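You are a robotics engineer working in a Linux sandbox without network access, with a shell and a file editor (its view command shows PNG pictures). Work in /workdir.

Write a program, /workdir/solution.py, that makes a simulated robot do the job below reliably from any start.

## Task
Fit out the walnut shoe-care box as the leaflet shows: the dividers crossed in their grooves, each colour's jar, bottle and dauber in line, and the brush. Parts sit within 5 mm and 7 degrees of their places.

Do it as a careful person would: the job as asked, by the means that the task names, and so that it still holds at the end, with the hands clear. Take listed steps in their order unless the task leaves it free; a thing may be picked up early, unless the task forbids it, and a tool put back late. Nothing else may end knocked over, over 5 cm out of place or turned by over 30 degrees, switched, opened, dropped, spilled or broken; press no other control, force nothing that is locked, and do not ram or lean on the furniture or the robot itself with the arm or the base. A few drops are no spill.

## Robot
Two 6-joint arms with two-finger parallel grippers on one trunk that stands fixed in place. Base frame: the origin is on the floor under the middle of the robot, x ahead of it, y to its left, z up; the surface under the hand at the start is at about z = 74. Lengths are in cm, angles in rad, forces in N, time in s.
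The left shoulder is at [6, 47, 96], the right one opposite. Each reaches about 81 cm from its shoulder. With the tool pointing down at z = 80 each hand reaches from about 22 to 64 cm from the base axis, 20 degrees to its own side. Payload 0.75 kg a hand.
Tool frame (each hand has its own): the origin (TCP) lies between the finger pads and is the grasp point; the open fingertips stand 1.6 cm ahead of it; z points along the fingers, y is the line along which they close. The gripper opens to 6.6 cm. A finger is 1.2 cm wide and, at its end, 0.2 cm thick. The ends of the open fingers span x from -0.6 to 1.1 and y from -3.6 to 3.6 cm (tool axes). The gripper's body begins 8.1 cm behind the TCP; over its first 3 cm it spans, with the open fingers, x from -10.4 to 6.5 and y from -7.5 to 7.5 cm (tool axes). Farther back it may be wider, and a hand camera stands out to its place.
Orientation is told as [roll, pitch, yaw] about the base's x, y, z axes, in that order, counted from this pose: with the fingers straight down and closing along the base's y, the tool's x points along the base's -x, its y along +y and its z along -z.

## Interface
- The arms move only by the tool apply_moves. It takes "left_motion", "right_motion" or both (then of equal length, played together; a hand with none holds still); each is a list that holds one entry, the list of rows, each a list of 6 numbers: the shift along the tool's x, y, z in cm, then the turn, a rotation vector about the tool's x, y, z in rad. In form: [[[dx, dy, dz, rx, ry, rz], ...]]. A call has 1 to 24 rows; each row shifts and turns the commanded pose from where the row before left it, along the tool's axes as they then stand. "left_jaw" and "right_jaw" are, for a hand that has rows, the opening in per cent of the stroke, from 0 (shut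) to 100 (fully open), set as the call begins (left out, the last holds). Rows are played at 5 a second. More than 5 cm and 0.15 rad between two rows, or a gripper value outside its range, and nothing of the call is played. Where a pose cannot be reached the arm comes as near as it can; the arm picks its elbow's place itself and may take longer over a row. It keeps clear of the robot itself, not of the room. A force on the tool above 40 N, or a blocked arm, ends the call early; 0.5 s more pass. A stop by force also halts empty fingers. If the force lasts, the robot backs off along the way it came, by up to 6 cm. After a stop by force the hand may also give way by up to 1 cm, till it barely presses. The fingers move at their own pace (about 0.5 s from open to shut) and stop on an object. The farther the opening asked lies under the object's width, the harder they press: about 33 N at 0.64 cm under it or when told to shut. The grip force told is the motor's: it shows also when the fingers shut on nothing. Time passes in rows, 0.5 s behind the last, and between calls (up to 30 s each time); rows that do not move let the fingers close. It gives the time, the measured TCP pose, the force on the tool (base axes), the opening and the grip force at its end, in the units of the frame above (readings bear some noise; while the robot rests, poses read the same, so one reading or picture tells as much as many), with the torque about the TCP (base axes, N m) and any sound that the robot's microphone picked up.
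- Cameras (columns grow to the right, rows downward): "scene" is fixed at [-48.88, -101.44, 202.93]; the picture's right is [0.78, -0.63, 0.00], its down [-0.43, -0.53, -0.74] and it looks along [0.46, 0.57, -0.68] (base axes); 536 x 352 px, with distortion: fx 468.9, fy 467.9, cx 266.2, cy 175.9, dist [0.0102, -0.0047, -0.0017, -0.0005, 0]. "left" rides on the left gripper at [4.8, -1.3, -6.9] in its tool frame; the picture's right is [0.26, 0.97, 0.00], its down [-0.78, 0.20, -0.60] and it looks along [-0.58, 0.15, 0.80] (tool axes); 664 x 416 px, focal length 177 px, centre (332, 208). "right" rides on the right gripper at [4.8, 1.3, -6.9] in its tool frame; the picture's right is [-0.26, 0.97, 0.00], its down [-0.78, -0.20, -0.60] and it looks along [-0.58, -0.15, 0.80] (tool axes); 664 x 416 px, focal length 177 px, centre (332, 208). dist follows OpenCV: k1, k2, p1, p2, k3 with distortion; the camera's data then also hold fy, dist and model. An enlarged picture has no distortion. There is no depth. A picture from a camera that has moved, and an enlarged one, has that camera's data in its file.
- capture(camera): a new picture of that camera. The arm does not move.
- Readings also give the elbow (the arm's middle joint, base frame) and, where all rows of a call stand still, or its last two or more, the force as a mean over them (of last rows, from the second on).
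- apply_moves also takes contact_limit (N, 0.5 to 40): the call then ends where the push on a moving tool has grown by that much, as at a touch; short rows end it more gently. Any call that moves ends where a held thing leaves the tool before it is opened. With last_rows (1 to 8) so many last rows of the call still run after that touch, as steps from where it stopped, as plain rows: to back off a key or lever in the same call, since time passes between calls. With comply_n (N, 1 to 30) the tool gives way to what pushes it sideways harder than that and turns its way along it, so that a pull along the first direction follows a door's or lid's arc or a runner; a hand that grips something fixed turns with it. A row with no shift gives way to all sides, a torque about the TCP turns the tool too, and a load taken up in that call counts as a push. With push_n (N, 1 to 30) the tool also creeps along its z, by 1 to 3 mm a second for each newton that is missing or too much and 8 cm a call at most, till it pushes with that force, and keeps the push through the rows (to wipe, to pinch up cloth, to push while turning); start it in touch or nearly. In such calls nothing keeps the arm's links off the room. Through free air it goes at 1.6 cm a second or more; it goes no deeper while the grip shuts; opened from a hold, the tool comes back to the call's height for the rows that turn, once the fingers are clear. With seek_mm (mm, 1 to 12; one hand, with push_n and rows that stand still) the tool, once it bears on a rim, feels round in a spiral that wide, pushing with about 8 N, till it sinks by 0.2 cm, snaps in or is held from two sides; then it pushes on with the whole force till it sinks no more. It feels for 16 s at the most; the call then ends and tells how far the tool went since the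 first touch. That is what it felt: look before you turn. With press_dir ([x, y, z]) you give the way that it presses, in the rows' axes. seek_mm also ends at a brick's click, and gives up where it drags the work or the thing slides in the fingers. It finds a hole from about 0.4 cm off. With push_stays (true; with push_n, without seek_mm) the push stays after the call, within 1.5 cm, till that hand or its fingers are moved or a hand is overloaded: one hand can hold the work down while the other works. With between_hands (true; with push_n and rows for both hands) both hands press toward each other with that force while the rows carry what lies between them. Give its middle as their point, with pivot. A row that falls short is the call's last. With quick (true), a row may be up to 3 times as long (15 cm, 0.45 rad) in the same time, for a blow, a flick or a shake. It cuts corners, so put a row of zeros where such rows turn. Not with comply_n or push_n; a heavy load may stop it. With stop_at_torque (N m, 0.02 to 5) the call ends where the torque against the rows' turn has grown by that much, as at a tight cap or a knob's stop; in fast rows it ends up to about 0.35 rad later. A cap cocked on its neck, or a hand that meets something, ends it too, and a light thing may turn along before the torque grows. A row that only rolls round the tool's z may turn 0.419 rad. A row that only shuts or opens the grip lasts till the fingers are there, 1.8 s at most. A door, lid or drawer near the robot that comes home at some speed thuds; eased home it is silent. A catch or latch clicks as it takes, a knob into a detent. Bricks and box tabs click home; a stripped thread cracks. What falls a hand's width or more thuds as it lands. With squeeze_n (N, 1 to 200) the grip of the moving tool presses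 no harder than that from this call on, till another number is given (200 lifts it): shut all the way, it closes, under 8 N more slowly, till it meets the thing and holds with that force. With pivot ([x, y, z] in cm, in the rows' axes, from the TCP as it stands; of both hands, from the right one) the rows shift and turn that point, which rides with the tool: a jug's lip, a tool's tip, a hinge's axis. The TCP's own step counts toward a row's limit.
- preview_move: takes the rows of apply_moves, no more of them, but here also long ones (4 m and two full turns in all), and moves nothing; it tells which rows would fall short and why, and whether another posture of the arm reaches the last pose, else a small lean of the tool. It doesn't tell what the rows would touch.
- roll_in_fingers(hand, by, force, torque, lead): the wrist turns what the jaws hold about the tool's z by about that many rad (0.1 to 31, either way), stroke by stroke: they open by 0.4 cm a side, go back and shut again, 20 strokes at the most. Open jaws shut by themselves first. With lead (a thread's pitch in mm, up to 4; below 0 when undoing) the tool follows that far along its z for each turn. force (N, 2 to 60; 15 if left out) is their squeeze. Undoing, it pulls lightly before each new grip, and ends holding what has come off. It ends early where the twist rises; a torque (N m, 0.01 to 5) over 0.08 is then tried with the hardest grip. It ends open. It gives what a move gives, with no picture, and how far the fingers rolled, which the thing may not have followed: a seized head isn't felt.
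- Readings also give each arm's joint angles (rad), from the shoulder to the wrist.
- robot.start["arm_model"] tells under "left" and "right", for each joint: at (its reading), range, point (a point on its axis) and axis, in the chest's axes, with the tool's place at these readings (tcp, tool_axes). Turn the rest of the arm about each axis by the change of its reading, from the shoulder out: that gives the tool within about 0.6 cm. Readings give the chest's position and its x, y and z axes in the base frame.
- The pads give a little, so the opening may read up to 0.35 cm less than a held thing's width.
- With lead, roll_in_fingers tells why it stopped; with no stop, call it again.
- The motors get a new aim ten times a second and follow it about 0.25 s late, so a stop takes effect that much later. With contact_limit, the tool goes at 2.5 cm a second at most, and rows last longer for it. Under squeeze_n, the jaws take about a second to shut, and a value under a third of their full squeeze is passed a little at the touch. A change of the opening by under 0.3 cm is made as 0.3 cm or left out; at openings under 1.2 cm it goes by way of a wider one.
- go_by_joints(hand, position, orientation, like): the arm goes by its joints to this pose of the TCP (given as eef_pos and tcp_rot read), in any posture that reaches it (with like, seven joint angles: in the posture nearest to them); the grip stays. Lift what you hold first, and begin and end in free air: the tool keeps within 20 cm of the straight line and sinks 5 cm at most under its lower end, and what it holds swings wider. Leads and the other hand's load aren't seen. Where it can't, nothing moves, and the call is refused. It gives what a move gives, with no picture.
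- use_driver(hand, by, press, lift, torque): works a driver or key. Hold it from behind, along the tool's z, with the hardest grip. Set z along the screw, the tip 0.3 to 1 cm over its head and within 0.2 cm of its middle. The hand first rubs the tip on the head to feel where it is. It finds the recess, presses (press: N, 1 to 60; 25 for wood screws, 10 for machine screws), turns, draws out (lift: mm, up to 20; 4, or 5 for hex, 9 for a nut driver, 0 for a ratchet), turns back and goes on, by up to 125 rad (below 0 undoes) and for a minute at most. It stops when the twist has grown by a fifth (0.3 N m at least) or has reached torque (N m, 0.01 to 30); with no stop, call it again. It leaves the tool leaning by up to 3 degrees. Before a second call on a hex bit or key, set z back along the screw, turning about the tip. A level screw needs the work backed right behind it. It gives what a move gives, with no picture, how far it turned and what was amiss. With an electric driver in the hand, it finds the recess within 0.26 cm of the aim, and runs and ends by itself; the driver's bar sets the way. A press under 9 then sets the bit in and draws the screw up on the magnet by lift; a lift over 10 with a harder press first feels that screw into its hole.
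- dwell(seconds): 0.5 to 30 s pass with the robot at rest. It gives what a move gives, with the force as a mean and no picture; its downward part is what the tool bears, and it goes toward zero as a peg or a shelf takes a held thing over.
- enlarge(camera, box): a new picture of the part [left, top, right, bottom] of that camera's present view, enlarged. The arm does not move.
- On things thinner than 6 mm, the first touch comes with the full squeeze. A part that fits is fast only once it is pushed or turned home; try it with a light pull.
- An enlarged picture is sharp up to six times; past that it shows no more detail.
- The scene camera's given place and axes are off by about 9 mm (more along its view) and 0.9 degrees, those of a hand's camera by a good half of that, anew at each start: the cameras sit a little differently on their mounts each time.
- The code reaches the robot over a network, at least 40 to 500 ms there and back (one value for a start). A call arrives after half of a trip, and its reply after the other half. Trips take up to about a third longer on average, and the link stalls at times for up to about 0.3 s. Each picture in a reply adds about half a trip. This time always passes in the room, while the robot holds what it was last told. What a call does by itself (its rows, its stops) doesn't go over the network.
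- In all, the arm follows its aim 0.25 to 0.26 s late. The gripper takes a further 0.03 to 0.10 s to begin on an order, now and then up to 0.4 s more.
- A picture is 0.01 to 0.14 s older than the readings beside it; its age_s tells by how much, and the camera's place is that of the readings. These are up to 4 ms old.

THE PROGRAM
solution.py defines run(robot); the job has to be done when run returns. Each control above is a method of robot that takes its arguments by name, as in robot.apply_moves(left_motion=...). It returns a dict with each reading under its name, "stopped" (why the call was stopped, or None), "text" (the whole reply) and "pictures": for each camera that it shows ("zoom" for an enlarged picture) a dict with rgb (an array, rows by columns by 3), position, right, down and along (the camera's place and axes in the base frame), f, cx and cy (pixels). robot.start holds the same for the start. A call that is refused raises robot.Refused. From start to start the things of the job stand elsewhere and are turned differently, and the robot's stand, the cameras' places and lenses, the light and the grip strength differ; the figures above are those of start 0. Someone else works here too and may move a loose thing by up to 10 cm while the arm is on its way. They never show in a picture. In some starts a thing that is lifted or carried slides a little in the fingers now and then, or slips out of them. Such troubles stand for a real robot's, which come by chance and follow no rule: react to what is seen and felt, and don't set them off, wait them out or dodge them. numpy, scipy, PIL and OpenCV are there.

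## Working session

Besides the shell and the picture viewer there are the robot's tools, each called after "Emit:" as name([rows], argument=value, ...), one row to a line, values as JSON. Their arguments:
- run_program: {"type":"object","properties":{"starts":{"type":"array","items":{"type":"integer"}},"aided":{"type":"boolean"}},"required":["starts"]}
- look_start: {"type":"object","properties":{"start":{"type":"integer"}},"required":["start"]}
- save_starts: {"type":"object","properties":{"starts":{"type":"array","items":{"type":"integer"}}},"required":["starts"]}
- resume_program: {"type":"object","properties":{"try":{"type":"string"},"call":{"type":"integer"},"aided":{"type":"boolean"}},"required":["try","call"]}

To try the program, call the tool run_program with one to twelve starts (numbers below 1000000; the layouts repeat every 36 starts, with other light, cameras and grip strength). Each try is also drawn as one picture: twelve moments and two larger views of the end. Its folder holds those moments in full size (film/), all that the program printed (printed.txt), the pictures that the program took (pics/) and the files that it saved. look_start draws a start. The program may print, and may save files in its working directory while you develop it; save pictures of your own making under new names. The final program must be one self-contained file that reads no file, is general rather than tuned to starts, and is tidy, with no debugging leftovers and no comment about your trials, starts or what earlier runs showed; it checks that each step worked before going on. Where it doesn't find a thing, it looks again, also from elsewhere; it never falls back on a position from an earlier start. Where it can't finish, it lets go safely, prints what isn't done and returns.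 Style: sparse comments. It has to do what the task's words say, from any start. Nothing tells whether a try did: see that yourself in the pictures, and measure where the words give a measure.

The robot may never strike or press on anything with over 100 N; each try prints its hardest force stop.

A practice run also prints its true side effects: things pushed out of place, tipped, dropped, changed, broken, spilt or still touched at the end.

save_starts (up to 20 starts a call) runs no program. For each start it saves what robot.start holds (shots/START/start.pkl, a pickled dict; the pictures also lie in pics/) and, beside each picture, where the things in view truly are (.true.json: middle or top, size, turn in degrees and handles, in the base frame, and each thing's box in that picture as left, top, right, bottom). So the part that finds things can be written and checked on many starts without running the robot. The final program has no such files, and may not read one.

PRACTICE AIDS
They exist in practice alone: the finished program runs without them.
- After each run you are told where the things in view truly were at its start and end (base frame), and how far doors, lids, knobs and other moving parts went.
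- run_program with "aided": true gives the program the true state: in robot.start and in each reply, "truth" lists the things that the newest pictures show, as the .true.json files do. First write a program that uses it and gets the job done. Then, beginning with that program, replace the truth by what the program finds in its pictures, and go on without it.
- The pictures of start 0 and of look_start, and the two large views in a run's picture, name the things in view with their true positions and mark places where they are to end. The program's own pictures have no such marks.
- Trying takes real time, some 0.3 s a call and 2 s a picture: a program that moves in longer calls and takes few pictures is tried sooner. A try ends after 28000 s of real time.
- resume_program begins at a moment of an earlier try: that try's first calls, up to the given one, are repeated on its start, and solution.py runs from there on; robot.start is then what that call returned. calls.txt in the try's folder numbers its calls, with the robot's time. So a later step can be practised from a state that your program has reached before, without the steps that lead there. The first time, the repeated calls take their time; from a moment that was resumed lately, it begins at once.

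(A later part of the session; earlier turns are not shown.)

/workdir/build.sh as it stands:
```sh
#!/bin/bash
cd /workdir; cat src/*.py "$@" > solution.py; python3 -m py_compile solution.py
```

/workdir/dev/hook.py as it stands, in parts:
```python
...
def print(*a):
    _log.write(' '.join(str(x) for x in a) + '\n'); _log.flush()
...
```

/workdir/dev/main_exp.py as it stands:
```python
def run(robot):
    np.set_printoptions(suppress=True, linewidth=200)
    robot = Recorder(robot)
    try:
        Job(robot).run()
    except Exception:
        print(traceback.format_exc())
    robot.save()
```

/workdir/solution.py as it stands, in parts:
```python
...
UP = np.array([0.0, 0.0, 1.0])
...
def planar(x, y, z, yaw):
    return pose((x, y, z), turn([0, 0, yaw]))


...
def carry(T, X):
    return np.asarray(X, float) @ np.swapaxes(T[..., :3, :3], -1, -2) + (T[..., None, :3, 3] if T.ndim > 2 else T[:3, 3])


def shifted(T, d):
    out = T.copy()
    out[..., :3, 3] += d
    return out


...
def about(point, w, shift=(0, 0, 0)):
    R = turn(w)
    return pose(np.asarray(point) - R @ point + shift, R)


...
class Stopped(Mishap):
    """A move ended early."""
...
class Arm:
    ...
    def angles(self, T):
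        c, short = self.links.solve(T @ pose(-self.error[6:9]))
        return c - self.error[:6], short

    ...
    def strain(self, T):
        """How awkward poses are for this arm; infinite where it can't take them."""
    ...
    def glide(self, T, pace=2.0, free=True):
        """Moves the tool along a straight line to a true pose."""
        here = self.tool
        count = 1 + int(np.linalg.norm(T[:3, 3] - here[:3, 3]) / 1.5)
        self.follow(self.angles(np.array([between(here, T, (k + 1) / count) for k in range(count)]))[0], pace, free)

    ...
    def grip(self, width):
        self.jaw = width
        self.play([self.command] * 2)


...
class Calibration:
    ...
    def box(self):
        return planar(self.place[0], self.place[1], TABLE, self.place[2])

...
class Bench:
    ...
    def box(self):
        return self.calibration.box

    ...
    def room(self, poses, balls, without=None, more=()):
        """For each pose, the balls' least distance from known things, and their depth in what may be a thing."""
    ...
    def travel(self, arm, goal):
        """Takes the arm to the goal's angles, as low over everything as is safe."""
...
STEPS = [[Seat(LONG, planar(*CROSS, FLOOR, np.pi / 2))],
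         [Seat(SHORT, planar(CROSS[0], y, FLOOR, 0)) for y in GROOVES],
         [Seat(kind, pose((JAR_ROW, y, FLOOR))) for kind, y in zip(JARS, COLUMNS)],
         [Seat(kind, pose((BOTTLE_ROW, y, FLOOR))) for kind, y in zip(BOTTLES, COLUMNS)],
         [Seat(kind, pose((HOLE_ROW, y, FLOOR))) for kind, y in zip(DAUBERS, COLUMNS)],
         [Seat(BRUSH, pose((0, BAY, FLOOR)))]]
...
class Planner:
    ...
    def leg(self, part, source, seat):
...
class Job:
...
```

```bash
cd /workdir && cat > dev/drop3.py <<'E'


# ---- practice only: lets dividers fall beside the box's wall or onto a rack; ends after the dividers
import os, re
_number = int(re.findall(r'start(\d+)', os.getcwd())[-1]) if re.findall(r'start(\d+)', os.getcwd()) else -1
_todo = ["long", "short"]
_plain_pick, _plain_advance, _plain_drag = Job.pick, Job.advance, Job.drag
_rng = np.random.default_rng(max(_number, 0))
def _true(arm):
    return [(t['name'][:5], t['centre'], t['yaw'], t['tilt']) for t in arm.robot.calls[-1][2].get('truth', []) if 'divider' in t['name']]
def _pick(self, leg):
    _plain_pick(self, leg)
    name = leg.part.kind.name
    for word in _todo:
        if word in name:
            _todo.remove(word)
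            arm, kind, bench = leg.arm, leg.part.kind, self.bench
            here, best = arm.load, None
            for _ in range(600):
                if _number % 2:
                    side = -np.sign(bench.box[0, 0])
                    P = bench.box @ planar(side * (7.6 + _rng.uniform(3.0, 4.2)), _rng.uniform(-6, 6), 0, _rng.choice([-1, 1]) * np.pi / 2 + _rng.normal() * 0.05)
                    P = shifted(about(P[:3, 3], (0, 0.5, 0)) @ P, _rng.uniform(0.8, 3) * UP)
                else:
                    P = shifted(about(carry(here, kind.middle), here[:3, 0] * _rng.choice([-1, 1]) * _rng.uniform(0.3, 0.6), here[:3, 1] * _rng.uniform(-3, 3)) @ here, -1.5 * UP)
                T = P @ arm.held[1]
                cost = min(arm.strain(T), 99) + 20 * max(0.4 - bench.room(T[None], arm.balls)[0][0], 0) + _rng.uniform(0, 3)
                if best is None or cost < best[0]: best = cost, T
            if _number % 2: bench.travel(arm, arm.angles(shifted(best[1], 4 * UP))[0])
            arm.glide(best[1], 1.0, False)
            print('DROP', name, round(best[0], 1), carry(arm.load, kind.middle).round(1))
            arm.grip(4)
            raise Stopped('dropped')
def _drag(self, leg):
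    print('   true before', _true(leg.arm)); _plain_drag(self, leg); print('   true after', _true(leg.arm))
Job.pick, Job.drag = _pick, _drag
Job.advance = lambda self: STEPS[1] not in self.checked and _plain_advance(self)
E
./build.sh dev/hook.py dev/drop3.py dev/main_exp.py && python3 -c "import ast;ast.parse(open('solution.py').read())"
```

```text
(no output)
```

Emit:
run_program(starts=[2400,2401,2402,2403,2404,2405], aided=true)

```text
start 2400: the program ran to its end; ended at 473 s after 213 calls; force stops 0; side effects: none; picture: runs/052_start2400/film.png
truly, at the start (base frame, cm): walnut shoe-care box middle [46.3, 2.7, 76.2], turned -91.0 degrees; long divider middle [31.9, 0.0, 76.5], turned -77.0 degrees; short divider middle [33.1, -16.1, 76.5], turned 4.0 degrees; short divider middle [33.4, -20.3, 76.5], turned 4.0 degrees; short divider middle [33.7, -24.5, 76.5], turned 4.0 degrees; black polish jar middle [67.8, 30.8, 76.6], turned 174.0 degrees; black tint bottle middle [39.7, 33.4, 78.2], turned -26.0 degrees; black dauber middle [59.0, -29.1, 79.8], turned -91.0 degrees; brown polish jar middle [51.0, 31.2, 76.6], turned 179.0 degrees; brown tint bottle middle [58.8, 33.0, 78.2], turned -80.0 degrees; brown dauber middle [50.6, -29.0, 79.8], turned -91.0 degrees; red polish jar middle [64.9, 17.6, 76.6], turned 52.0 degrees; red tint bottle middle [33.2, 25.5, 78.2], turned 141.0 degrees; red dauber middle [46.4, -29.0, 79.8], turned -91.0 degrees; blue polish jar middle [49.0, 24.0, 76.6], turned -62.0 degrees; blue tint bottle middle [62.4, 8.6, 78.2], turned -127.0 degrees
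truly, at the end (base frame, cm): walnut shoe-care box middle [46.2, 2.6, 76.2], turned -91.0 degrees; long divider middle [45.2, 5.4, 76.7], turned -91.0 degrees; short divider middle [45.2, 5.5, 76.7], turned -1.0 degrees; short divider middle [45.2, 11.2, 76.7], turned -1.0 degrees; short divider middle [45.1, -0.3, 76.7], turned 179.0 degrees; black polish jar middle [67.8, 30.8, 76.6], turned 174.0 degrees; black tint bottle middle [39.7, 33.4, 78.2], turned -26.0 degrees; black dauber middle [59.0, -29.1, 79.8], turned -91.0 degrees; brown polish jar middle [51.0, 31.2, 76.6], turned 179.0 degrees; brown tint bottle middle [58.8, 33.0, 78.2], turned -80.0 degrees; brown dauber middle [50.6, -29.0, 79.8], turned -91.0 degrees; red polish jar middle [64.9, 17.6, 76.6], turned 52.0 degrees; red tint bottle middle [33.2, 25.5, 78.2], turned 141.0 degrees; red dauber middle [46.4, -29.0, 79.8], turned -91.0 degrees; blue polish jar middle [49.0, 24.0, 76.6], turned -62.0 degrees; blue tint bottle middle [62.4, 8.6, 78.2], turned -127.0 degrees

start 2401: the program ran to its end; ended at 896 s after 353 calls; force stops 0; side effects: none; picture: runs/052_start2401/film.png
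truly, at the start (base frame, cm): walnut shoe-care box middle [43.0, 0.7, 76.2], turned -89.0 degrees; long divider middle [27.3, 4.1, 76.5], turned -100.0 degrees; short divider middle [31.2, -18.4, 76.5], turned 2.0 degrees; short divider middle [31.3, -22.6, 76.5], turned 2.0 degrees; short divider middle [31.5, -26.8, 76.5], turned 2.0 degrees; black polish jar middle [58.0, 5.3, 76.6], turned 96.0 degrees; black tint bottle middle [31.2, 23.5, 78.2], turned -46.0 degrees; black dauber middle [53.4, -27.0, 79.8], turned -75.0 degrees; brown polish jar middle [56.3, 19.3, 76.6], turned -113.0 degrees; brown tint bottle middle [53.3, 31.8, 78.2], turned -151.0 degrees; brown dauber middle [45.2, -29.2, 79.8], turned -75.0 degrees; red polish jar middle [44.2, 31.8, 76.6], turned 26.0 degrees; red tint bottle middle [22.8, 20.7, 78.2], turned 132.0 degrees; red dauber middle [41.2, -30.3, 79.8], turned -75.0 degrees; blue polish jar middle [43.0, 22.3, 76.6], turned 82.0 degrees; blue tint bottle middle [34.9, 35.6, 78.2], turned -12.0 degrees
truly, at the end (base frame, cm): walnut shoe-care box middle [44.1, 0.3, 76.2], turned -88.0 degrees; long divider middle [42.9, 3.0, 76.7], turned -88.0 degrees; short divider middle [32.8, -6.0, 74.3], turned 91.0 degrees; short divider middle [43.0, -2.8, 76.7], turned 2.0 degrees; short divider middle [42.9, 3.1, 76.7], turned 2.0 degrees; black polish jar middle [58.0, 5.3, 76.6], turned 96.0 degrees; black dauber middle [53.4, -27.0, 79.8], turned -75.0 degrees; brown polish jar middle [56.3, 19.3, 76.6], turned -113.0 degrees; brown tint bottle middle [53.3, 31.8, 78.2], turned -151.0 degrees; brown dauber middle [45.2, -29.2, 79.8], turned -75.0 degrees; red polish jar middle [44.2, 31.8, 76.6], turned 26.0 degrees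; red tint bottle middle [22.8, 20.7, 78.2], turned 132.0 degrees; red dauber middle [41.2, -30.3, 79.8], turned -75.0 degrees; blue polish jar middle [43.0, 22.3, 76.6], turned 82.0 degrees; blue tint bottle middle [34.9, 35.6, 78.2], turned -12.0 degrees; blue dauber middle [49.3, -28.1, 79.8], turned -75.0 degrees

start 2402: the program ran to its end; ended at 880 s after 369 calls; force stops 1, the hardest at 40 N; side effects: none; picture: runs/052_start2402/film.png
truly, at the start (base frame, cm): walnut shoe-care box middle [51.4, -9.9, 76.2], turned -93.0 degrees; long divider middle [36.1, -5.8, 76.5], turned -99.0 degrees; short divider middle [40.1, -31.0, 76.5], turned 8.0 degrees; short divider middle [40.7, -35.2, 76.5], turned 8.0 degrees; short divider middle [41.3, -39.4, 76.5], turned 8.0 degrees; black polish jar middle [66.6, -12.1, 76.6], turned -129.0 degrees; black tint bottle middle [57.9, 10.4, 78.2], turned 103.0 degrees; black dauber middle [74.7, -36.3, 79.8], turned -72.0 degrees; brown polish jar middle [36.8, 13.6, 76.6], turned -144.0 degrees; brown tint bottle middle [66.5, -3.5, 78.2], turned -126.0 degrees; brown dauber middle [66.7, -38.8, 79.8], turned -72.0 degrees; red polish jar middle [57.8, 17.8, 76.6], turned -8.0 degrees; red tint bottle middle [43.5, 25.3, 78.2], turned -138.0 degrees; red dauber middle [62.7, -40.1, 79.8], turned -72.0 degrees; blue polish jar middle [45.6, 10.5, 76.6], turned -67.0 degrees; blue tint bottle middle [72.4, 30.1, 78.2], turned 86.0 degrees
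truly, at the end (base frame, cm): walnut shoe-care box middle [51.7, -10.1, 76.2], turned -92.0 degrees; long divider middle [50.7, -7.4, 76.7], turned -92.0 degrees; short divider middle [39.9, -30.1, 75.8], turned 5.0 degrees; short divider middle [50.5, -13.2, 76.7], turned 178.0 degrees; short divider middle [50.6, -7.4, 76.7], turned 178.0 degrees; black polish jar middle [66.6, -12.1, 76.6], turned -129.0 degrees; black tint bottle middle [57.9, 10.4, 78.2], turned 103.0 degrees; black dauber middle [74.7, -36.3, 79.8], turned -72.0 degrees; brown polish jar middle [36.8, 13.6, 76.6], turned -144.0 degrees; brown tint bottle middle [66.5, -3.5, 78.2], turned -126.0 degrees; brown dauber middle [66.7, -38.8, 79.8], turned -72.0 degrees; red polish jar middle [57.8, 17.8, 76.6], turned -8.0 degrees; red tint bottle middle [43.5, 25.3, 78.2], turned -138.0 degrees; red dauber middle [62.7, -40.1, 79.8], turned -72.0 degrees; blue polish jar middle [45.6, 10.5, 76.6], turned -67.0 degrees; blue tint bottle middle [72.4, 30.1, 78.2], turned 86.0 degrees

start 2403: the program ran to its end; ended at 342 s after 98 calls; force stops 0; side effects: none; picture: runs/052_start2403/film.png
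truly, at the start (base frame, cm): walnut shoe-care box middle [46.8, -12.8, 76.2], turned -91.0 degrees; long divider middle [33.9, -14.8, 76.5], turned -91.0 degrees; short divider middle [33.1, -35.6, 76.5], turned -2.0 degrees; short divider middle [33.0, -39.8, 76.5], turned -2.0 degrees; short divider middle [32.9, -44.0, 76.5], turned -2.0 degrees; black polish jar middle [62.1, -21.3, 76.6], turned 65.0 degrees; black tint bottle middle [42.7, 20.3, 78.2], turned -98.0 degrees; black dauber middle [59.9, -43.2, 79.8], turned -81.0 degrees; brown polish jar middle [35.4, 9.7, 76.6], turned 118.0 degrees; brown tint bottle middle [58.6, 13.9, 78.2], turned 44.0 degrees; brown dauber middle [51.7, -44.6, 79.8], turned -81.0 degrees; red polish jar middle [61.7, 4.0, 76.6], turned -56.0 degrees; red tint bottle middle [34.4, 18.8, 78.2], turned -2.0 degrees; red dauber middle [47.5, -45.2, 79.8], turned -81.0 degrees; blue polish jar middle [26.1, -11.1, 76.6], turned -153.0 degrees; blue tint bottle middle [46.7, 9.0, 78.2], turned -15.0 degrees
truly, at the end (base frame, cm): walnut shoe-care box middle [46.8, -12.8, 76.2], turned -91.0 degrees; long divider middle [37.5, -15.3, 74.8], turned -91.0 degrees; short divider middle [33.1, -35.6, 76.5], turned -2.0 degrees; short divider middle [33.0, -39.8, 76.5], turned -2.0 degrees; short divider middle [32.9, -44.0, 76.5], turned -2.0 degrees; black polish jar middle [62.1, -21.3, 76.6], turned 65.0 degrees; black tint bottle middle [42.7, 20.3, 78.2], turned -98.0 degrees; black dauber middle [59.9, -43.2, 79.8], turned -81.0 degrees; brown polish jar middle [35.4, 9.7, 76.6], turned 118.0 degrees; brown tint bottle middle [58.6, 13.9, 78.2], turned 44.0 degrees; brown dauber middle [51.7, -44.6, 79.8], turned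 -81.0 degrees; red polish jar middle [61.7, 4.0, 76.6], turned -56.0 degrees; red tint bottle middle [34.4, 18.8, 78.2], turned -2.0 degrees; red dauber middle [47.5, -45.2, 79.8], turned -81.0 degrees; blue polish jar middle [26.1, -11.1, 76.6], turned -153.0 degrees; blue tint bottle middle [46.7, 9.0, 78.2], turned -15.0 degrees

start 2404: the program ran to its end; ended at 1009 s after 397 calls; force stops 8, the hardest at 52 N; side effects: none; picture: runs/052_start2404/film.png
truly, at the start (base frame, cm): walnut shoe-care box middle [41.5, -7.0, 76.2], turned -91.0 degrees; long divider middle [27.0, -1.4, 76.5], turned -91.0 degrees; short divider middle [28.1, -27.3, 76.5], turned 12.0 degrees; short divider middle [29.0, -31.4, 76.5], turned 12.0 degrees; short divider middle [29.9, -35.5, 76.5], turned 12.0 degrees; black polish jar middle [55.0, -5.7, 76.6], turned 64.0 degrees; black tint bottle middle [49.5, 16.3, 78.2], turned 79.0 degrees; black dauber middle [54.4, -41.0, 79.8], turned -90.0 degrees; brown polish jar middle [39.7, 23.8, 76.6], turned -101.0 degrees; brown tint bottle middle [38.6, 15.6, 78.2], turned 179.0 degrees; brown dauber middle [46.0, -41.0, 79.8], turned -90.0 degrees; red polish jar middle [56.2, 10.1, 76.6], turned -91.0 degrees; red tint bottle middle [59.7, 31.6, 78.2], turned -85.0 degrees; red dauber middle [41.8, -41.0, 79.8], turned -90.0 degrees; blue polish jar middle [29.1, 15.1, 76.6], turned -166.0 degrees; blue tint bottle middle [57.1, 3.0, 78.2], turned 151.0 degrees
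truly, at the end (base frame, cm): walnut shoe-care box middle [41.9, -7.7, 76.2], turned -91.0 degrees; long divider middle [40.9, -4.9, 76.7], turned -91.0 degrees; short divider middle [26.3, -25.3, 74.7], turned 14.0 degrees; short divider middle [40.7, -10.7, 76.7], turned -1.0 degrees; short divider middle [41.1, 0.9, 76.7], turned 179.0 degrees; black polish jar middle [55.0, -5.7, 76.6], turned 64.0 degrees; black tint bottle middle [49.5, 16.3, 78.2], turned 79.0 degrees; black dauber middle [54.4, -41.0, 79.8], turned -90.0 degrees; brown polish jar middle [39.7, 23.8, 76.6], turned -101.0 degrees; brown tint bottle middle [38.6, 15.6, 78.2], turned 179.0 degrees; brown dauber middle [46.0, -41.0, 79.8], turned -90.0 degrees; red polish jar middle [56.2, 10.1, 76.6], turned -91.0 degrees; red tint bottle middle [59.7, 31.6, 78.2], turned -85.0 degrees; red dauber middle [41.8, -41.0, 79.8], turned -90.0 degrees; blue polish jar middle [29.1, 15.1, 76.6], turned -166.0 degrees; blue tint bottle middle [57.1, 3.0, 78.2], turned 151.0 degrees

start 2405: the program ran to its end; ended at 407 s after 126 calls; force stops 0; side effects: none; picture: runs/052_start2405/film.png
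truly, at the start (base frame, cm): walnut shoe-care box middle [51.5, 1.8, 76.2], turned -90.0 degrees; long divider middle [36.5, 1.4, 76.5], turned -105.0 degrees; short divider middle [41.7, -22.3, 76.5], turned -5.0 degrees; short divider middle [41.3, -26.5, 76.5], turned -5.0 degrees; short divider middle [41.0, -30.7, 76.5], turned -5.0 degrees; black polish jar middle [73.8, 32.1, 76.6], turned 17.0 degrees; black tint bottle middle [38.9, 23.5, 78.2], turned -109.0 degrees; black dauber middle [66.5, -27.9, 79.8], turned -96.0 degrees; brown polish jar middle [49.3, 34.0, 76.6], turned -9.0 degrees; brown tint bottle middle [60.0, 31.2, 78.2], turned -109.0 degrees; brown dauber middle [58.2, -27.0, 79.8], turned -96.0 degrees; red polish jar middle [64.8, -4.8, 76.6], turned 105.0 degrees; red tint bottle middle [61.2, 23.5, 78.2], turned -68.0 degrees; red dauber middle [54.0, -26.6, 79.8], turned -96.0 degrees; blue polish jar middle [50.2, 26.1, 76.6], turned 157.0 degrees; blue tint bottle middle [65.3, 15.5, 78.2], turned 55.0 degrees
truly, at the end (base frame, cm): walnut shoe-care box middle [52.2, 1.3, 76.2], turned -91.0 degrees; long divider middle [42.3, 8.1, 74.8], turned -89.0 degrees; short divider middle [41.7, -22.3, 76.5], turned -5.0 degrees; short divider middle [41.3, -26.5, 76.5], turned -5.0 degrees; short divider middle [41.0, -30.7, 76.5], turned -5.0 degrees; black polish jar middle [73.8, 32.1, 76.6], turned 17.0 degrees; black tint bottle middle [38.9, 23.5, 78.2], turned -109.0 degrees; black dauber middle [66.5, -27.9, 79.8], turned -96.0 degrees; brown polish jar middle [49.3, 34.0, 76.6], turned -9.0 degrees; brown tint bottle middle [60.0, 31.2, 78.2], turned -109.0 degrees; brown dauber middle [58.2, -27.0, 79.8], turned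 -96.0 degrees; red polish jar middle [64.8, -4.8, 76.6], turned 105.0 degrees; red tint bottle middle [61.2, 23.5, 78.2], turned -68.0 degrees; red dauber middle [54.0, -26.6, 79.8], turned -96.0 degrees; blue polish jar middle [50.2, 26.1, 76.6], turned 157.0 degrees; blue tint bottle middle [65.3, 15.5, 78.2], turned 55.0 degrees
```

```bash
cd /workdir && for s in 2400 2401 2402 2403 2404 2405; do echo "== $s"; awk '/DROP/{f=1} f' runs/052_start$s/log.txt | grep "DROP\|drag\|pressed\|true\|MISHAP\|STOP\|find\|spare\|Error\|ABANDON" | cut -c1-175 | head -34; done
```

```text
== 2400
DROP long divider 0.1 [31.  -0.1 79. ]
MISHAP dropped opening 3.98 [29.7  2.4 80.9]
   find long divider 28 1.69 0 [31.52  0.02 76.52  0.    0.    1.  ]
DROP short divider 0.2 [ 32.9 -17.6  79.2]
MISHAP dropped opening 3.98 [ 35.8 -16.4  80.9]
   find short divider 28 1.74 0 [ 32.94 -18.25  76.48   0.     0.     1.  ]
== 2401
DROP long divider 0.1 [32.4  6.7 76.4]
MISHAP dropped opening 3.78 [32.8  8.8 79. ]
   find long divider 28 2.0 0 [31.26  7.22 74.48 -0.   -1.   -0.02]
MISHAP the box isn't where it was opening 6.59 [31.2 17.2 80.1]
   true before [('long ', [31.9, 6.3, 74.3], -90.0, 90), ('short', [31.2, -18.4, 76.5], 2.0, 0), ('short', [31.3, -22.6, 76.5], 2.0, 0), ('short', [31.5, -26.8, 76.5], 2.0, 0)
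  drag long divider left score 0.69 cost 19.8 [31.3  7.2 74.5] [2. 0. 0.] 3
   pressed [-0.08  0.22 -0.86  0.01  0.01  0.  ] [-3.1, 2.6, 14.9]
   dragged [ 0.08  0.44 -0.86  0.01  0.01  0.  ] [-6.4, 3.6, 9.7]
   true after [('long ', [33.8, 6.0, 74.3], -90.0, 90), ('short', [31.2, -18.4, 76.5], 2.0, 0), ('short', [31.3, -22.6, 76.5], 2.0, 0), ('short', [31.5, -26.8, 76.5], 2.0, 0)]
   find long divider 28 2.03 0 [34.02  6.47 74.39  0.   -1.    0.01]
   true before [('long ', [33.8, 6.0, 74.3], -90.0, 90), ('short', [31.2, -18.4, 76.5], 2.0, 0), ('short', [31.3, -22.6, 76.5], 2.0, 0), ('short', [31.5, -26.8, 76.5], 2.0, 0)
  drag long divider left score 0.78 cost 18.5 [34.   6.5 74.4] [-0.9 -9.   0. ] 10
   pressed [-0.23  0.28 -0.97  0.01  0.01 -0.  ] [-4.4, 5.1, 12.3]
   dragged [-0.86 -0.01 -1.02  0.01  0.01  0.  ] [-0.9, 7.2, 10.0]
   true after [('long ', [33.8, -2.8, 74.3], -89.0, 90), ('short', [31.2, -18.4, 76.5], 2.0, 0), ('short', [31.3, -22.6, 76.5], 2.0, 0), ('short', [31.5, -26.8, 76.5], 2.0, 0)
   find long divider 28 2.06 0 [34.12 -2.39 74.46 -0.   -1.    0.  ]
   true before [('long ', [33.8, -2.8, 74.3], -89.0, 90), ('short', [31.2, -18.4, 76.5], 2.0, 0), ('short', [31.3, -22.6, 76.5], 2.0, 0), ('short', [31.5, -26.8, 76.5], 2.0, 0
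  drag long divider left score 0.78 cost 20.3 [34.1 -2.4 74.5] [-0.3 10.   0. ] 11
   pressed [-0.17  0.28 -1.01  0.01  0.01  0.  ] [-4.4, 7.3, 11.2]
   dragged [-0.27  0.67 -1.    0.02  0.01  0.01] [2.3, -5.9, 4.3]
   true after [('long ', [33.9, 6.0, 74.3], -89.0, 90), ('short', [31.2, -18.4, 76.5], 2.0, 0), ('short', [31.3, -22.6, 76.5], 2.0, 0), ('short', [31.5, -26.8, 76.5], 2.0, 0)]
   find long divider 28 2.01 0 [34.17  6.47 74.4   0.   -1.    0.01]
   true before [('long ', [33.9, 6.0, 74.3], -89.0, 90), ('short', [31.2, -18.4, 76.5], 2.0, 0), ('short', [31.3, -22.6, 76.5], 2.0, 0), ('short', [31.5, -26.8, 76.5], 2.0, 0)
  drag long divider left score 0.76 cost 20.3 [34.2  6.5 74.4] [-0.  2.  0.] 3
   pressed [-0.21  0.23 -0.94  0.01  0.01  0.  ] [-4.6, 4.9, 15.3]
   dragged [-0.26  0.61 -1.01  0.02  0.01  0.  ] [3.0, -5.3, 3.1]
   true after [('long ', [34.1, 7.5, 74.3], -90.0, 90), ('short', [31.2, -18.4, 76.5], 2.0, 0), ('short', [31.3, -22.6, 76.5], 2.0, 0), ('short', [31.5, -26.8, 76.5], 2.0, 0)]
   find long divider 28 1.97 0 [34.33  7.91 74.41  0.01 -1.    0.01]
  pick long divider left score 0.78 off [-0.08 -0.05 -0.14  0.    0.   -0.  ] lean 0 cost 17.0  spare
DROP short divider 0.1 [34.7 -4.8 77.8]
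MISHAP dropped opening 3.8 [35.2 -7.3 80. ]
   find short divider 28 2.16 0 [33.96 -4.85 74.16 -0.   -1.    0.02]
   true before [('long ', [42.8, 3.0, 76.7], -88.0, 0), ('short', [33.8, -5.2, 74.3], 95.0, 90), ('short', [43.0, -2.8, 76.7], 2.0, 0), ('short', [42.8, 3.1, 76.7], 2.0, 0)]
  drag short divider right score 0.72 cost 14.4 [34.  -4.8 74.2] [-0.8 -2.1  0. ] 3
== 2402
DROP long divider 0.1 [35.1 -5.8 78.9]
MISHAP dropped opening 4.0 [35.3 -8.7 80.8]
   find long divider 28 1.74 0 [33.58 -5.83 75.58  0.1  -0.99 -0.12]
  pick long divider right score 0.78 off [ 0.01 -0.04 -0.18  0.01 -0.02 -0.01] lean 10 cost 12.7  spare
   STOP 107 stopped in row 9 (left hand): the arm was blocked; the commanded pose is now the measured one
MISHAP stopped in row 9 (left hand): the arm was blocked; the commanded pose is now the measured one opening 0.49 [50.2 -3.2 83.8]
   STOP 109 stopped in row 4 (left hand): the arm was blocked; the commanded pose is now the measured one
MISHAP stopped in row 4 (left hand): the arm was blocked; the commanded pose is now the measured one opening 0.49 [50.5 -3.2 85.7]
DROP short divider 0.1 [ 40.2 -31.9  79. ]
MISHAP dropped opening 4.0 [ 37.6 -33.   81. ]
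   find short divider 28 1.12 0 [ 49.07 -17.15  80.76   0.23   0.38   0.9 ]
   find short divider 28 0.62 0 [ 48.44 -16.32  80.93   0.04  -0.06   1.  ]
   find short divider 28 0.45 0 [ 36.81 -57.4   75.04  -0.     0.98  -0.22]
   find short divider 28 0.43 0 [ 36.7  -57.93  74.59   0.07   1.    -0.01]
   find short divider 28 0.63 0 [ 59.89 -52.26  75.14  -0.02   0.95  -0.33]
   find short divider 28 0.72 0 [ 70.01 -35.44  75.34   0.     0.     1.  ]
   find short divider 28 0.88 0 [ 70.28 -35.41  75.37   0.     0.     1.  ]
   find short divider 28 0.86 0 [ 70.26 -35.42  75.33   0.     0.     1.  ]
   find short divider 28 1.13 0 [ 54.02 -17.72  80.62   0.41  -0.91  -0.01]
   find short divider 28 1.11 0 [ 54.07 -11.85  76.46  -0.21  -0.98   0.  ]
   find short divider 28 1.13 0 [ 53.89 -11.99  76.54   0.21  -0.98  -0.02]
   find short divider 28 1.06 0 [49.92 -5.41 79.74 -0.   -0.37  0.93]
   find short divider 28 1.01 0 [51.01 -3.95 77.22  0.3  -0.39 -0.87]
   find short divider 28 0.62 0 [36.33 -8.48 75.86 -0.05  0.66  0.75]
   find short divider 28 0.55 0 [ 39.7  -31.65  76.72   0.     0.     1.  ]
   find short divider 28 1.02 0 [ 39.77 -31.97  75.47  -0.     0.75   0.66]
   find short divider 28 1.55 0 [ 39.86 -32.2   76.04   0.    -0.95  -0.31]
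  pick short divider right score 0.5 off [ 0.06 -0.   -0.23 -0.01 -0.01 -0.01] lean 0 cost 14.2  spare
MISHAP the fingers missed the short divider opening 0.0 [ 35.2 -33.4  77.9]
  pick short divider right score 0.22 off [ 0.15  0.87 -0.06 -0.03 -0.02  0.09] lean 10 cost 14.5  spare
   STOP 357 stopped in row 1 (right hand): the force on the tool passed its limit at 40 N (the readings are from after the stop); the commanded pose is now the measured one
MISHAP stopped in row 1 (right hand): the force on the tool passed its limit at 40 N (the readings are from after the stop); the commanded pose is now the measured one opening
   find short divider 28 1.34 0 [ 39.78 -29.8   75.73  -0.    -0.82  -0.57]
== 2403
DROP long divider 0.1 [ 35.5 -15.6  78. ]
MISHAP dropped opening 3.86 [ 36.1 -18.2  79.8]
   find long divider 28 1.38 0 [ 37.14 -15.75  75.08  -0.    -1.     0.02]
   find long divider 28 1.35 0 [ 37.13 -15.75  74.97   0.    -1.     0.1 ]
   find long divider 28 1.43 0 [ 37.13 -15.72  75.03  -0.01  -1.     0.06]
   find long divider 28 1.42 0 [ 37.14 -15.72  75.    -0.    -1.     0.07]
   find long divider 28 1.43 0 [ 37.15 -15.71  75.02  -0.01  -1.     0.06]
   find long divider 28 1.42 0 [ 37.16 -15.72  75.03  -0.01  -1.     0.05]
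== 2404
DROP long divider 0.0 [27.1 -1.5 79.7]
MISHAP dropped opening 3.99 [27.6 -4.1 81.7]
   find long divider 28 1.64 0 [31.02 -1.68 75.    0.01 -0.88 -0.48]
   true before [('long ', [30.7, -1.5, 74.8], -92.0, 108), ('short', [28.1, -27.3, 76.5], 12.0, 0), ('short', [29.0, -31.4, 76.5], 12.0, 0), ('short', [29.9, -35.5, 76.5], 12.
  drag long divider right score 0.62 cost 20.0 [31.  -1.7 75. ] [1.1 1.9 0. ] 3
   pressed [-0.19 -0.34 -1.46 -0.01  0.01 -0.  ] [-3.6, -5.8, 17.2]
   STOP 77 stopped in row 6 (right hand): the force on the tool passed its limit at 40 N (the readings are from after the stop); the commanded pose is now the measured one
MISHAP stopped in row 6 (right hand): the force on the tool passed its limit at 40 N (the readings are from after the stop); the commanded pose is now the measured one opening
   find long divider 28 1.89 0 [31.47 -1.59 74.44  0.    1.   -0.03]
  pick long divider left score 0.8 off [ 0.    0.02 -0.11 -0.01 -0.    0.  ] lean -20 cost 19.7  spare
   STOP 92 stopped in row 5 (left hand): the force on the tool passed its limit at 52 N (the readings are from after the stop); the commanded pose is now the measured one
MISHAP stopped in row 5 (left hand): the force on the tool passed its limit at 52 N (the readings are from after the stop); the commanded pose is now the measured one opening 
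  pick long divider left score 0.8 off [-0.02  0.01 -0.06  0.   -0.    0.  ] lean -20 cost 20.6  spare
   STOP 102 stopped in row 7 (left hand): the force on the tool passed its limit at 40 N (the readings are from after the stop); the commanded pose is now the measured one
MISHAP stopped in row 7 (left hand): the force on the tool passed its limit at 40 N (the readings are from after the stop); the commanded pose is now the measured one opening 
   find long divider 28 1.82 0 [30.95 -1.2  74.4  -0.    1.   -0.02]
   true before [('long ', [31.2, -1.3, 74.3], -92.0, 90), ('short', [28.1, -27.3, 76.5], 12.0, 0), ('short', [29.0, -31.4, 76.5], 12.0, 0), ('short', [29.9, -35.5, 76.5], 12.0
  drag long divider left score 0.76 cost 19.9 [30.9 -1.2 74.4] [1.1 1.9 0. ] 3
   pressed [-0.17  0.34 -0.89  0.01  0.01  0.  ] [-3.2, 5.5, 9.4]
   dragged [ 0.01  0.77 -0.92  0.02  0.01  0.01] [0.7, -5.3, 4.5]
   true after [('long ', [32.2, 0.0, 74.3], -93.0, 90), ('short', [28.1, -27.3, 76.5], 12.0, 0), ('short', [29.0, -31.4, 76.5], 12.0, 0), ('short', [29.9, -35.5, 76.5], 12.0, 
   find long divider 28 2.15 0 [32.    0.07 74.41  0.   -1.    0.03]
  pick long divider left score 0.82 off [ 0.39 -0.38 -0.14 -0.01  0.01 -0.01] lean 0 cost 16.9  spare
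MISHAP the fingers missed the long divider opening 0.0 [32.9  8.9 76.1]
MISHAP the box isn't where it was opening 6.53 [32.8  9.6 79.5]
   find long divider 28 2.02 0 [31.97 -0.61 74.37  0.   -1.    0.02]
  pick long divider left score 0.88 off [ 0.    0.   -0.08  0.    0.01 -0.  ] lean 0 cost 17.3  spare
DROP short divider 0.1 [ 27.3 -25.8  79. ]
MISHAP dropped opening 3.99 [ 30.3 -24.4  80.8]
   find short divider 28 1.67 0 [ 27.01 -24.87  74.71  -0.01  -0.94  -0.33]
MISHAP the short divider doesn't go down opening 0.49 [38.1 -5.1 84.4]
   true before [('long ', [40.9, -4.9, 76.7], -91.0, 0), ('short', [27.2, -24.7, 74.8], 12.0, 108), ('short', [40.7, -10.7, 76.7], -1.0, 0), ('short', [41.1, 0.9, 76.7], 179.0
  drag short divider right score 0.76 cost 16.6 [ 27.  -24.9  74.7] [0.1 5.1 0. ] 6
   STOP 325 stopped in row 8 (right hand): the force on the tool passed its limit at 40 N (the readings are from after the stop); the commanded pose is now the measured one
== 2405
DROP long divider 0.2 [41.1  7.8 76.8]
MISHAP dropped opening 3.77 [41.7 10.3 79.4]
   find long divider 28 1.74 0 [41.37  8.21 75.08  0.   -0.89 -0.45]
MISHAP the box isn't where it was opening 6.6 [41.8 18.5 80.5]
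  pick long divider left score 0.68 off [ 0.76 -0.24 -0.34  0.   -0.07 -0.02] lean 10 cost 20.0  spare
MISHAP the fingers missed the long divider opening 0.0 [42.6 17.7 76.8]
   find long divider 28 1.63 0 [42.29  7.99 75.    0.   -0.9  -0.44]
   find long divider 28 1.62 0 [42.3   7.99 75.    0.   -0.9  -0.44]
   find long divider 28 1.6 0 [42.3   7.99 75.02  0.   -0.9  -0.44]
   find long divider 28 1.61 0 [42.3   7.99 75.    0.01 -0.9  -0.44]
```

```bash
cd /workdir && ls && wc -l src/*.py && diff -r src_050 src
```

```text
__pycache__
build.sh
dev
final.sh
final_030.py
final_045.py
final_049.py
final_050.py
pics
runs
shots
solution.py
src
src_019
src_021
src_023
src_025
src_027
src_029
src_041
src_044
src_050
start0
view
   107 src/a_geometry.py
   260 src/b_shapes.py
   236 src/c_vision.py
   265 src/d_arm.py
   320 src/e_world.py
   337 src/f_bench.py
   253 src/g_plan.py
   368 src/h_job.py
  2146 total
diff -r src_050/g_plan.py src/g_plan.py
6a7
> SPREAD = 5.8  # fingertips this far apart miss a divider's slots
37c38
<     """One pick and one placing: the arm, its grasp in the part's frame, and the part's turns at both ends."""
---
>     """One pick and one placing: the arm, its grasp in the part's frame, and the part's turns at both ends. Or a drag along a route."""
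39c40
<     def __init__(self, cost=np.inf, part=None, seat=None, arm=None, grips=None, grasp=None, turns=None):
---
>     def __init__(self, cost=np.inf, part=None, seat=None, arm=None, grips=None, grasp=None, turns=None, route=None):
41c42
<         self.relay = False
---
>         self.route, self.relay = route, False
47a49,58
> def routes(cells, passable):
>     """The shortest ways from the middle of a grid to its passable cells, as lists of their numbers, the nearest first."""
>     numbers = {cells[k]: k for k in np.flatnonzero(passable)}
>     found = [[numbers.pop((0, 0))]] if (0, 0) in numbers else []
>     for route in found:
>         i, j = cells[route[-1]]
>         found += [route + [numbers.pop((i + a, j + b))] for a, b in grid((0, 1, -1), (0, 1, -1)) if (i + a, j + b) in numbers]
>     return found
> 
> 
89,90c100,101
<     def lift(self, part):
<         """The leg that takes up a part by a spare grasp, for the other hand."""
---
>     def lift(self, part, T):
>         """The leg that takes up a part at T by a spare grasp, for the other hand."""
93c104
<             cost = self.costs(arm, part, self.bench.where(part), kind.spare) + kind.spare.awkward + HANDOVER
---
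>             cost = self.costs(arm, part, T, kind.spare) + kind.spare.awkward + HANDOVER
97a109,145
>     def press(self, arm, part, T):
>         """The tool's poses that put both fingertips on a lying divider at each of the places T, and their costs."""
>         bench, balls = self.bench, gripper_balls(arm.side, SPREAD)
>         spots = carry(T, [part.kind.middle])[:, 0] + 0.4 * UP
>         ways = grid(heading(T[0, :3, 0]) + np.array([-np.pi / 2, np.pi / 2]), np.arange(-0.4, 0.7, 0.2))
>         tools = np.array([tool_pose((0, 0, 0), *way) @ pose((-PAD, 0, -TIP)) for way in ways])
>         tools = np.array([shifted(tools, spot) for spot in spots])
>         free = bench.room(shifted(tools, UP), balls[balls[:, 3] > 0.4], part)[0].reshape(len(T), -1)
>         return tools, arm.strain(tools) + 2 * (1 + tools[..., 2, 2]) + np.where(free < 0.1, np.inf, 2 * np.maximum(1 - free, 0))
> 
>     def drag(self, part):
>         """The leg that draws a lying divider, under two fingertips, to where the fingers get round it better, if there is one."""
>         bench, kind, T = self.bench, part.kind, self.bench.where(part)
>         if not kind.flat or part.boxed or abs(T[2, 1]) < 0.5:
>             return None
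>         cells, yaw = grid(range(-16, 17), range(-12, 13)), heading(T[:3, 0])
>         moves = np.array([pose(shift) for shift in carry(planar(0, 0, 0, yaw), np.c_[cells, np.zeros(len(cells))])])
>         level = planar(*carry(T, kind.middle)[:2], TABLE + 0.3, yaw) @ pose(R=turn([np.pi / 2, 0, 0])) @ pose(-kind.middle)
>         places, ends, here = moves @ T, moves @ level, len(cells) // 2
>         on_way, at_end = (np.array([shape.distance(carry(inv(where) @ poses, kind.balls[:, :3])).min(1) for shape, where in bench.things(part)])
>                           for poses in (places, ends))
>         X, tight = carry(places, kind.balls[:, :3]), 2 * np.clip(2 - at_end.min(0), 0, 2.5)
>         risk = bench.ground.height(X.reshape(-1, 3)).reshape(len(cells), -1).max(1) + np.maximum(bench.ground.front - 1 - X[..., 0].min(1), 0)
>         passable = (on_way > np.minimum(on_way[:, [here]], 0.6) - 0.15).all(0) & (risk <= risk[here])
>         least, best = self.lift(part, T).cost + tight[here] + 2 * len(part.vain) - 1, None
>         for arm in bench.arms:
>             tools, cost = self.press(arm, part, places)
>             way = (cost[here] + 0.3 * np.median(np.minimum(cost[passable], 10), 0)).argmin()
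>             for route in routes(cells, passable & np.isfinite(cost[:, way])):
>                 end = route[-1]
>                 total = cost[route, way].max() + 0.1 * len(route) + tight[end]
>                 if len(route) > 2 and tight[end] < 3 and total + HANDOVER < least:
>                     total += self.lift(part, ends[end]).cost
>                     if total < least:
>                         least, best = total, Leg(total, part, arm=arm, route=tools[route, way])
>         return best
> 
125c173
<         return cheapest([best, self.lift(part)]) if direct and best.cost > HANDOVER else best
---
>         return cheapest([best, self.drag(part) or self.lift(part, source)]) if direct and best.cost > HANDOVER else best
diff -r src_050/h_job.py src/h_job.py
56a57,77
>     def drag(self, leg):
>         """Presses two fingertips on a lying divider and draws it along; it is then looked for anew."""
>         bench, arm, part, route = self.bench, leg.arm, leg.part, leg.route
>         bench.call(arm)
>         arm.jaw = SPREAD
>         bench.travel(arm, arm.angles(shifted(route[0], 5 * UP))[0])
>         shot = bench.shoot(arm)
>         bench.check_box(shot)
>         score, seen = bench.measure(part, part.T, [shot], 0.3, 0.03)
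>         route = shifted(route, (carry(seen, part.kind.middle) - part.last) * (score > 0.2))
>         print("  drag", part.kind.name, arm.hand, "score", round(score, 2), "cost", round(leg.cost, 1), part.last.round(1), (route[-1, :3, 3] - route[0, :3, 3]).round(1), len(route))  # dbg
>         arm.glide(shifted(route[0], 0.8 * UP), 1.5)
>         arm.settle(route[0], CONTACT, 0.15)
>         part.T, part.last, part.vain = None, part.last + route[-1, :3, 3] - route[0, :3, 3], []
>         route = shifted(route, (TABLE - 0.2 - carry(route[0], (PAD, 0, TIP))[2]) * UP)
>         arm.glide(route[0], 0.8, False)
>         print("   pressed", gap(arm.tool, route[0]).round(2), arm.reply[arm.hand + "_ft_force"])  # dbg
>         arm.follow(arm.angles(route)[0], 0.8, False)
>         print("   dragged", gap(arm.tool, route[-1]).round(2), arm.reply[arm.hand + "_ft_force"])  # dbg
>         arm.glide(shifted(arm.tool, 5 * UP), 1.0, False)
> 
278a300,302
>         if leg.route is not None:
>             self.drag(leg)
>             return True
```

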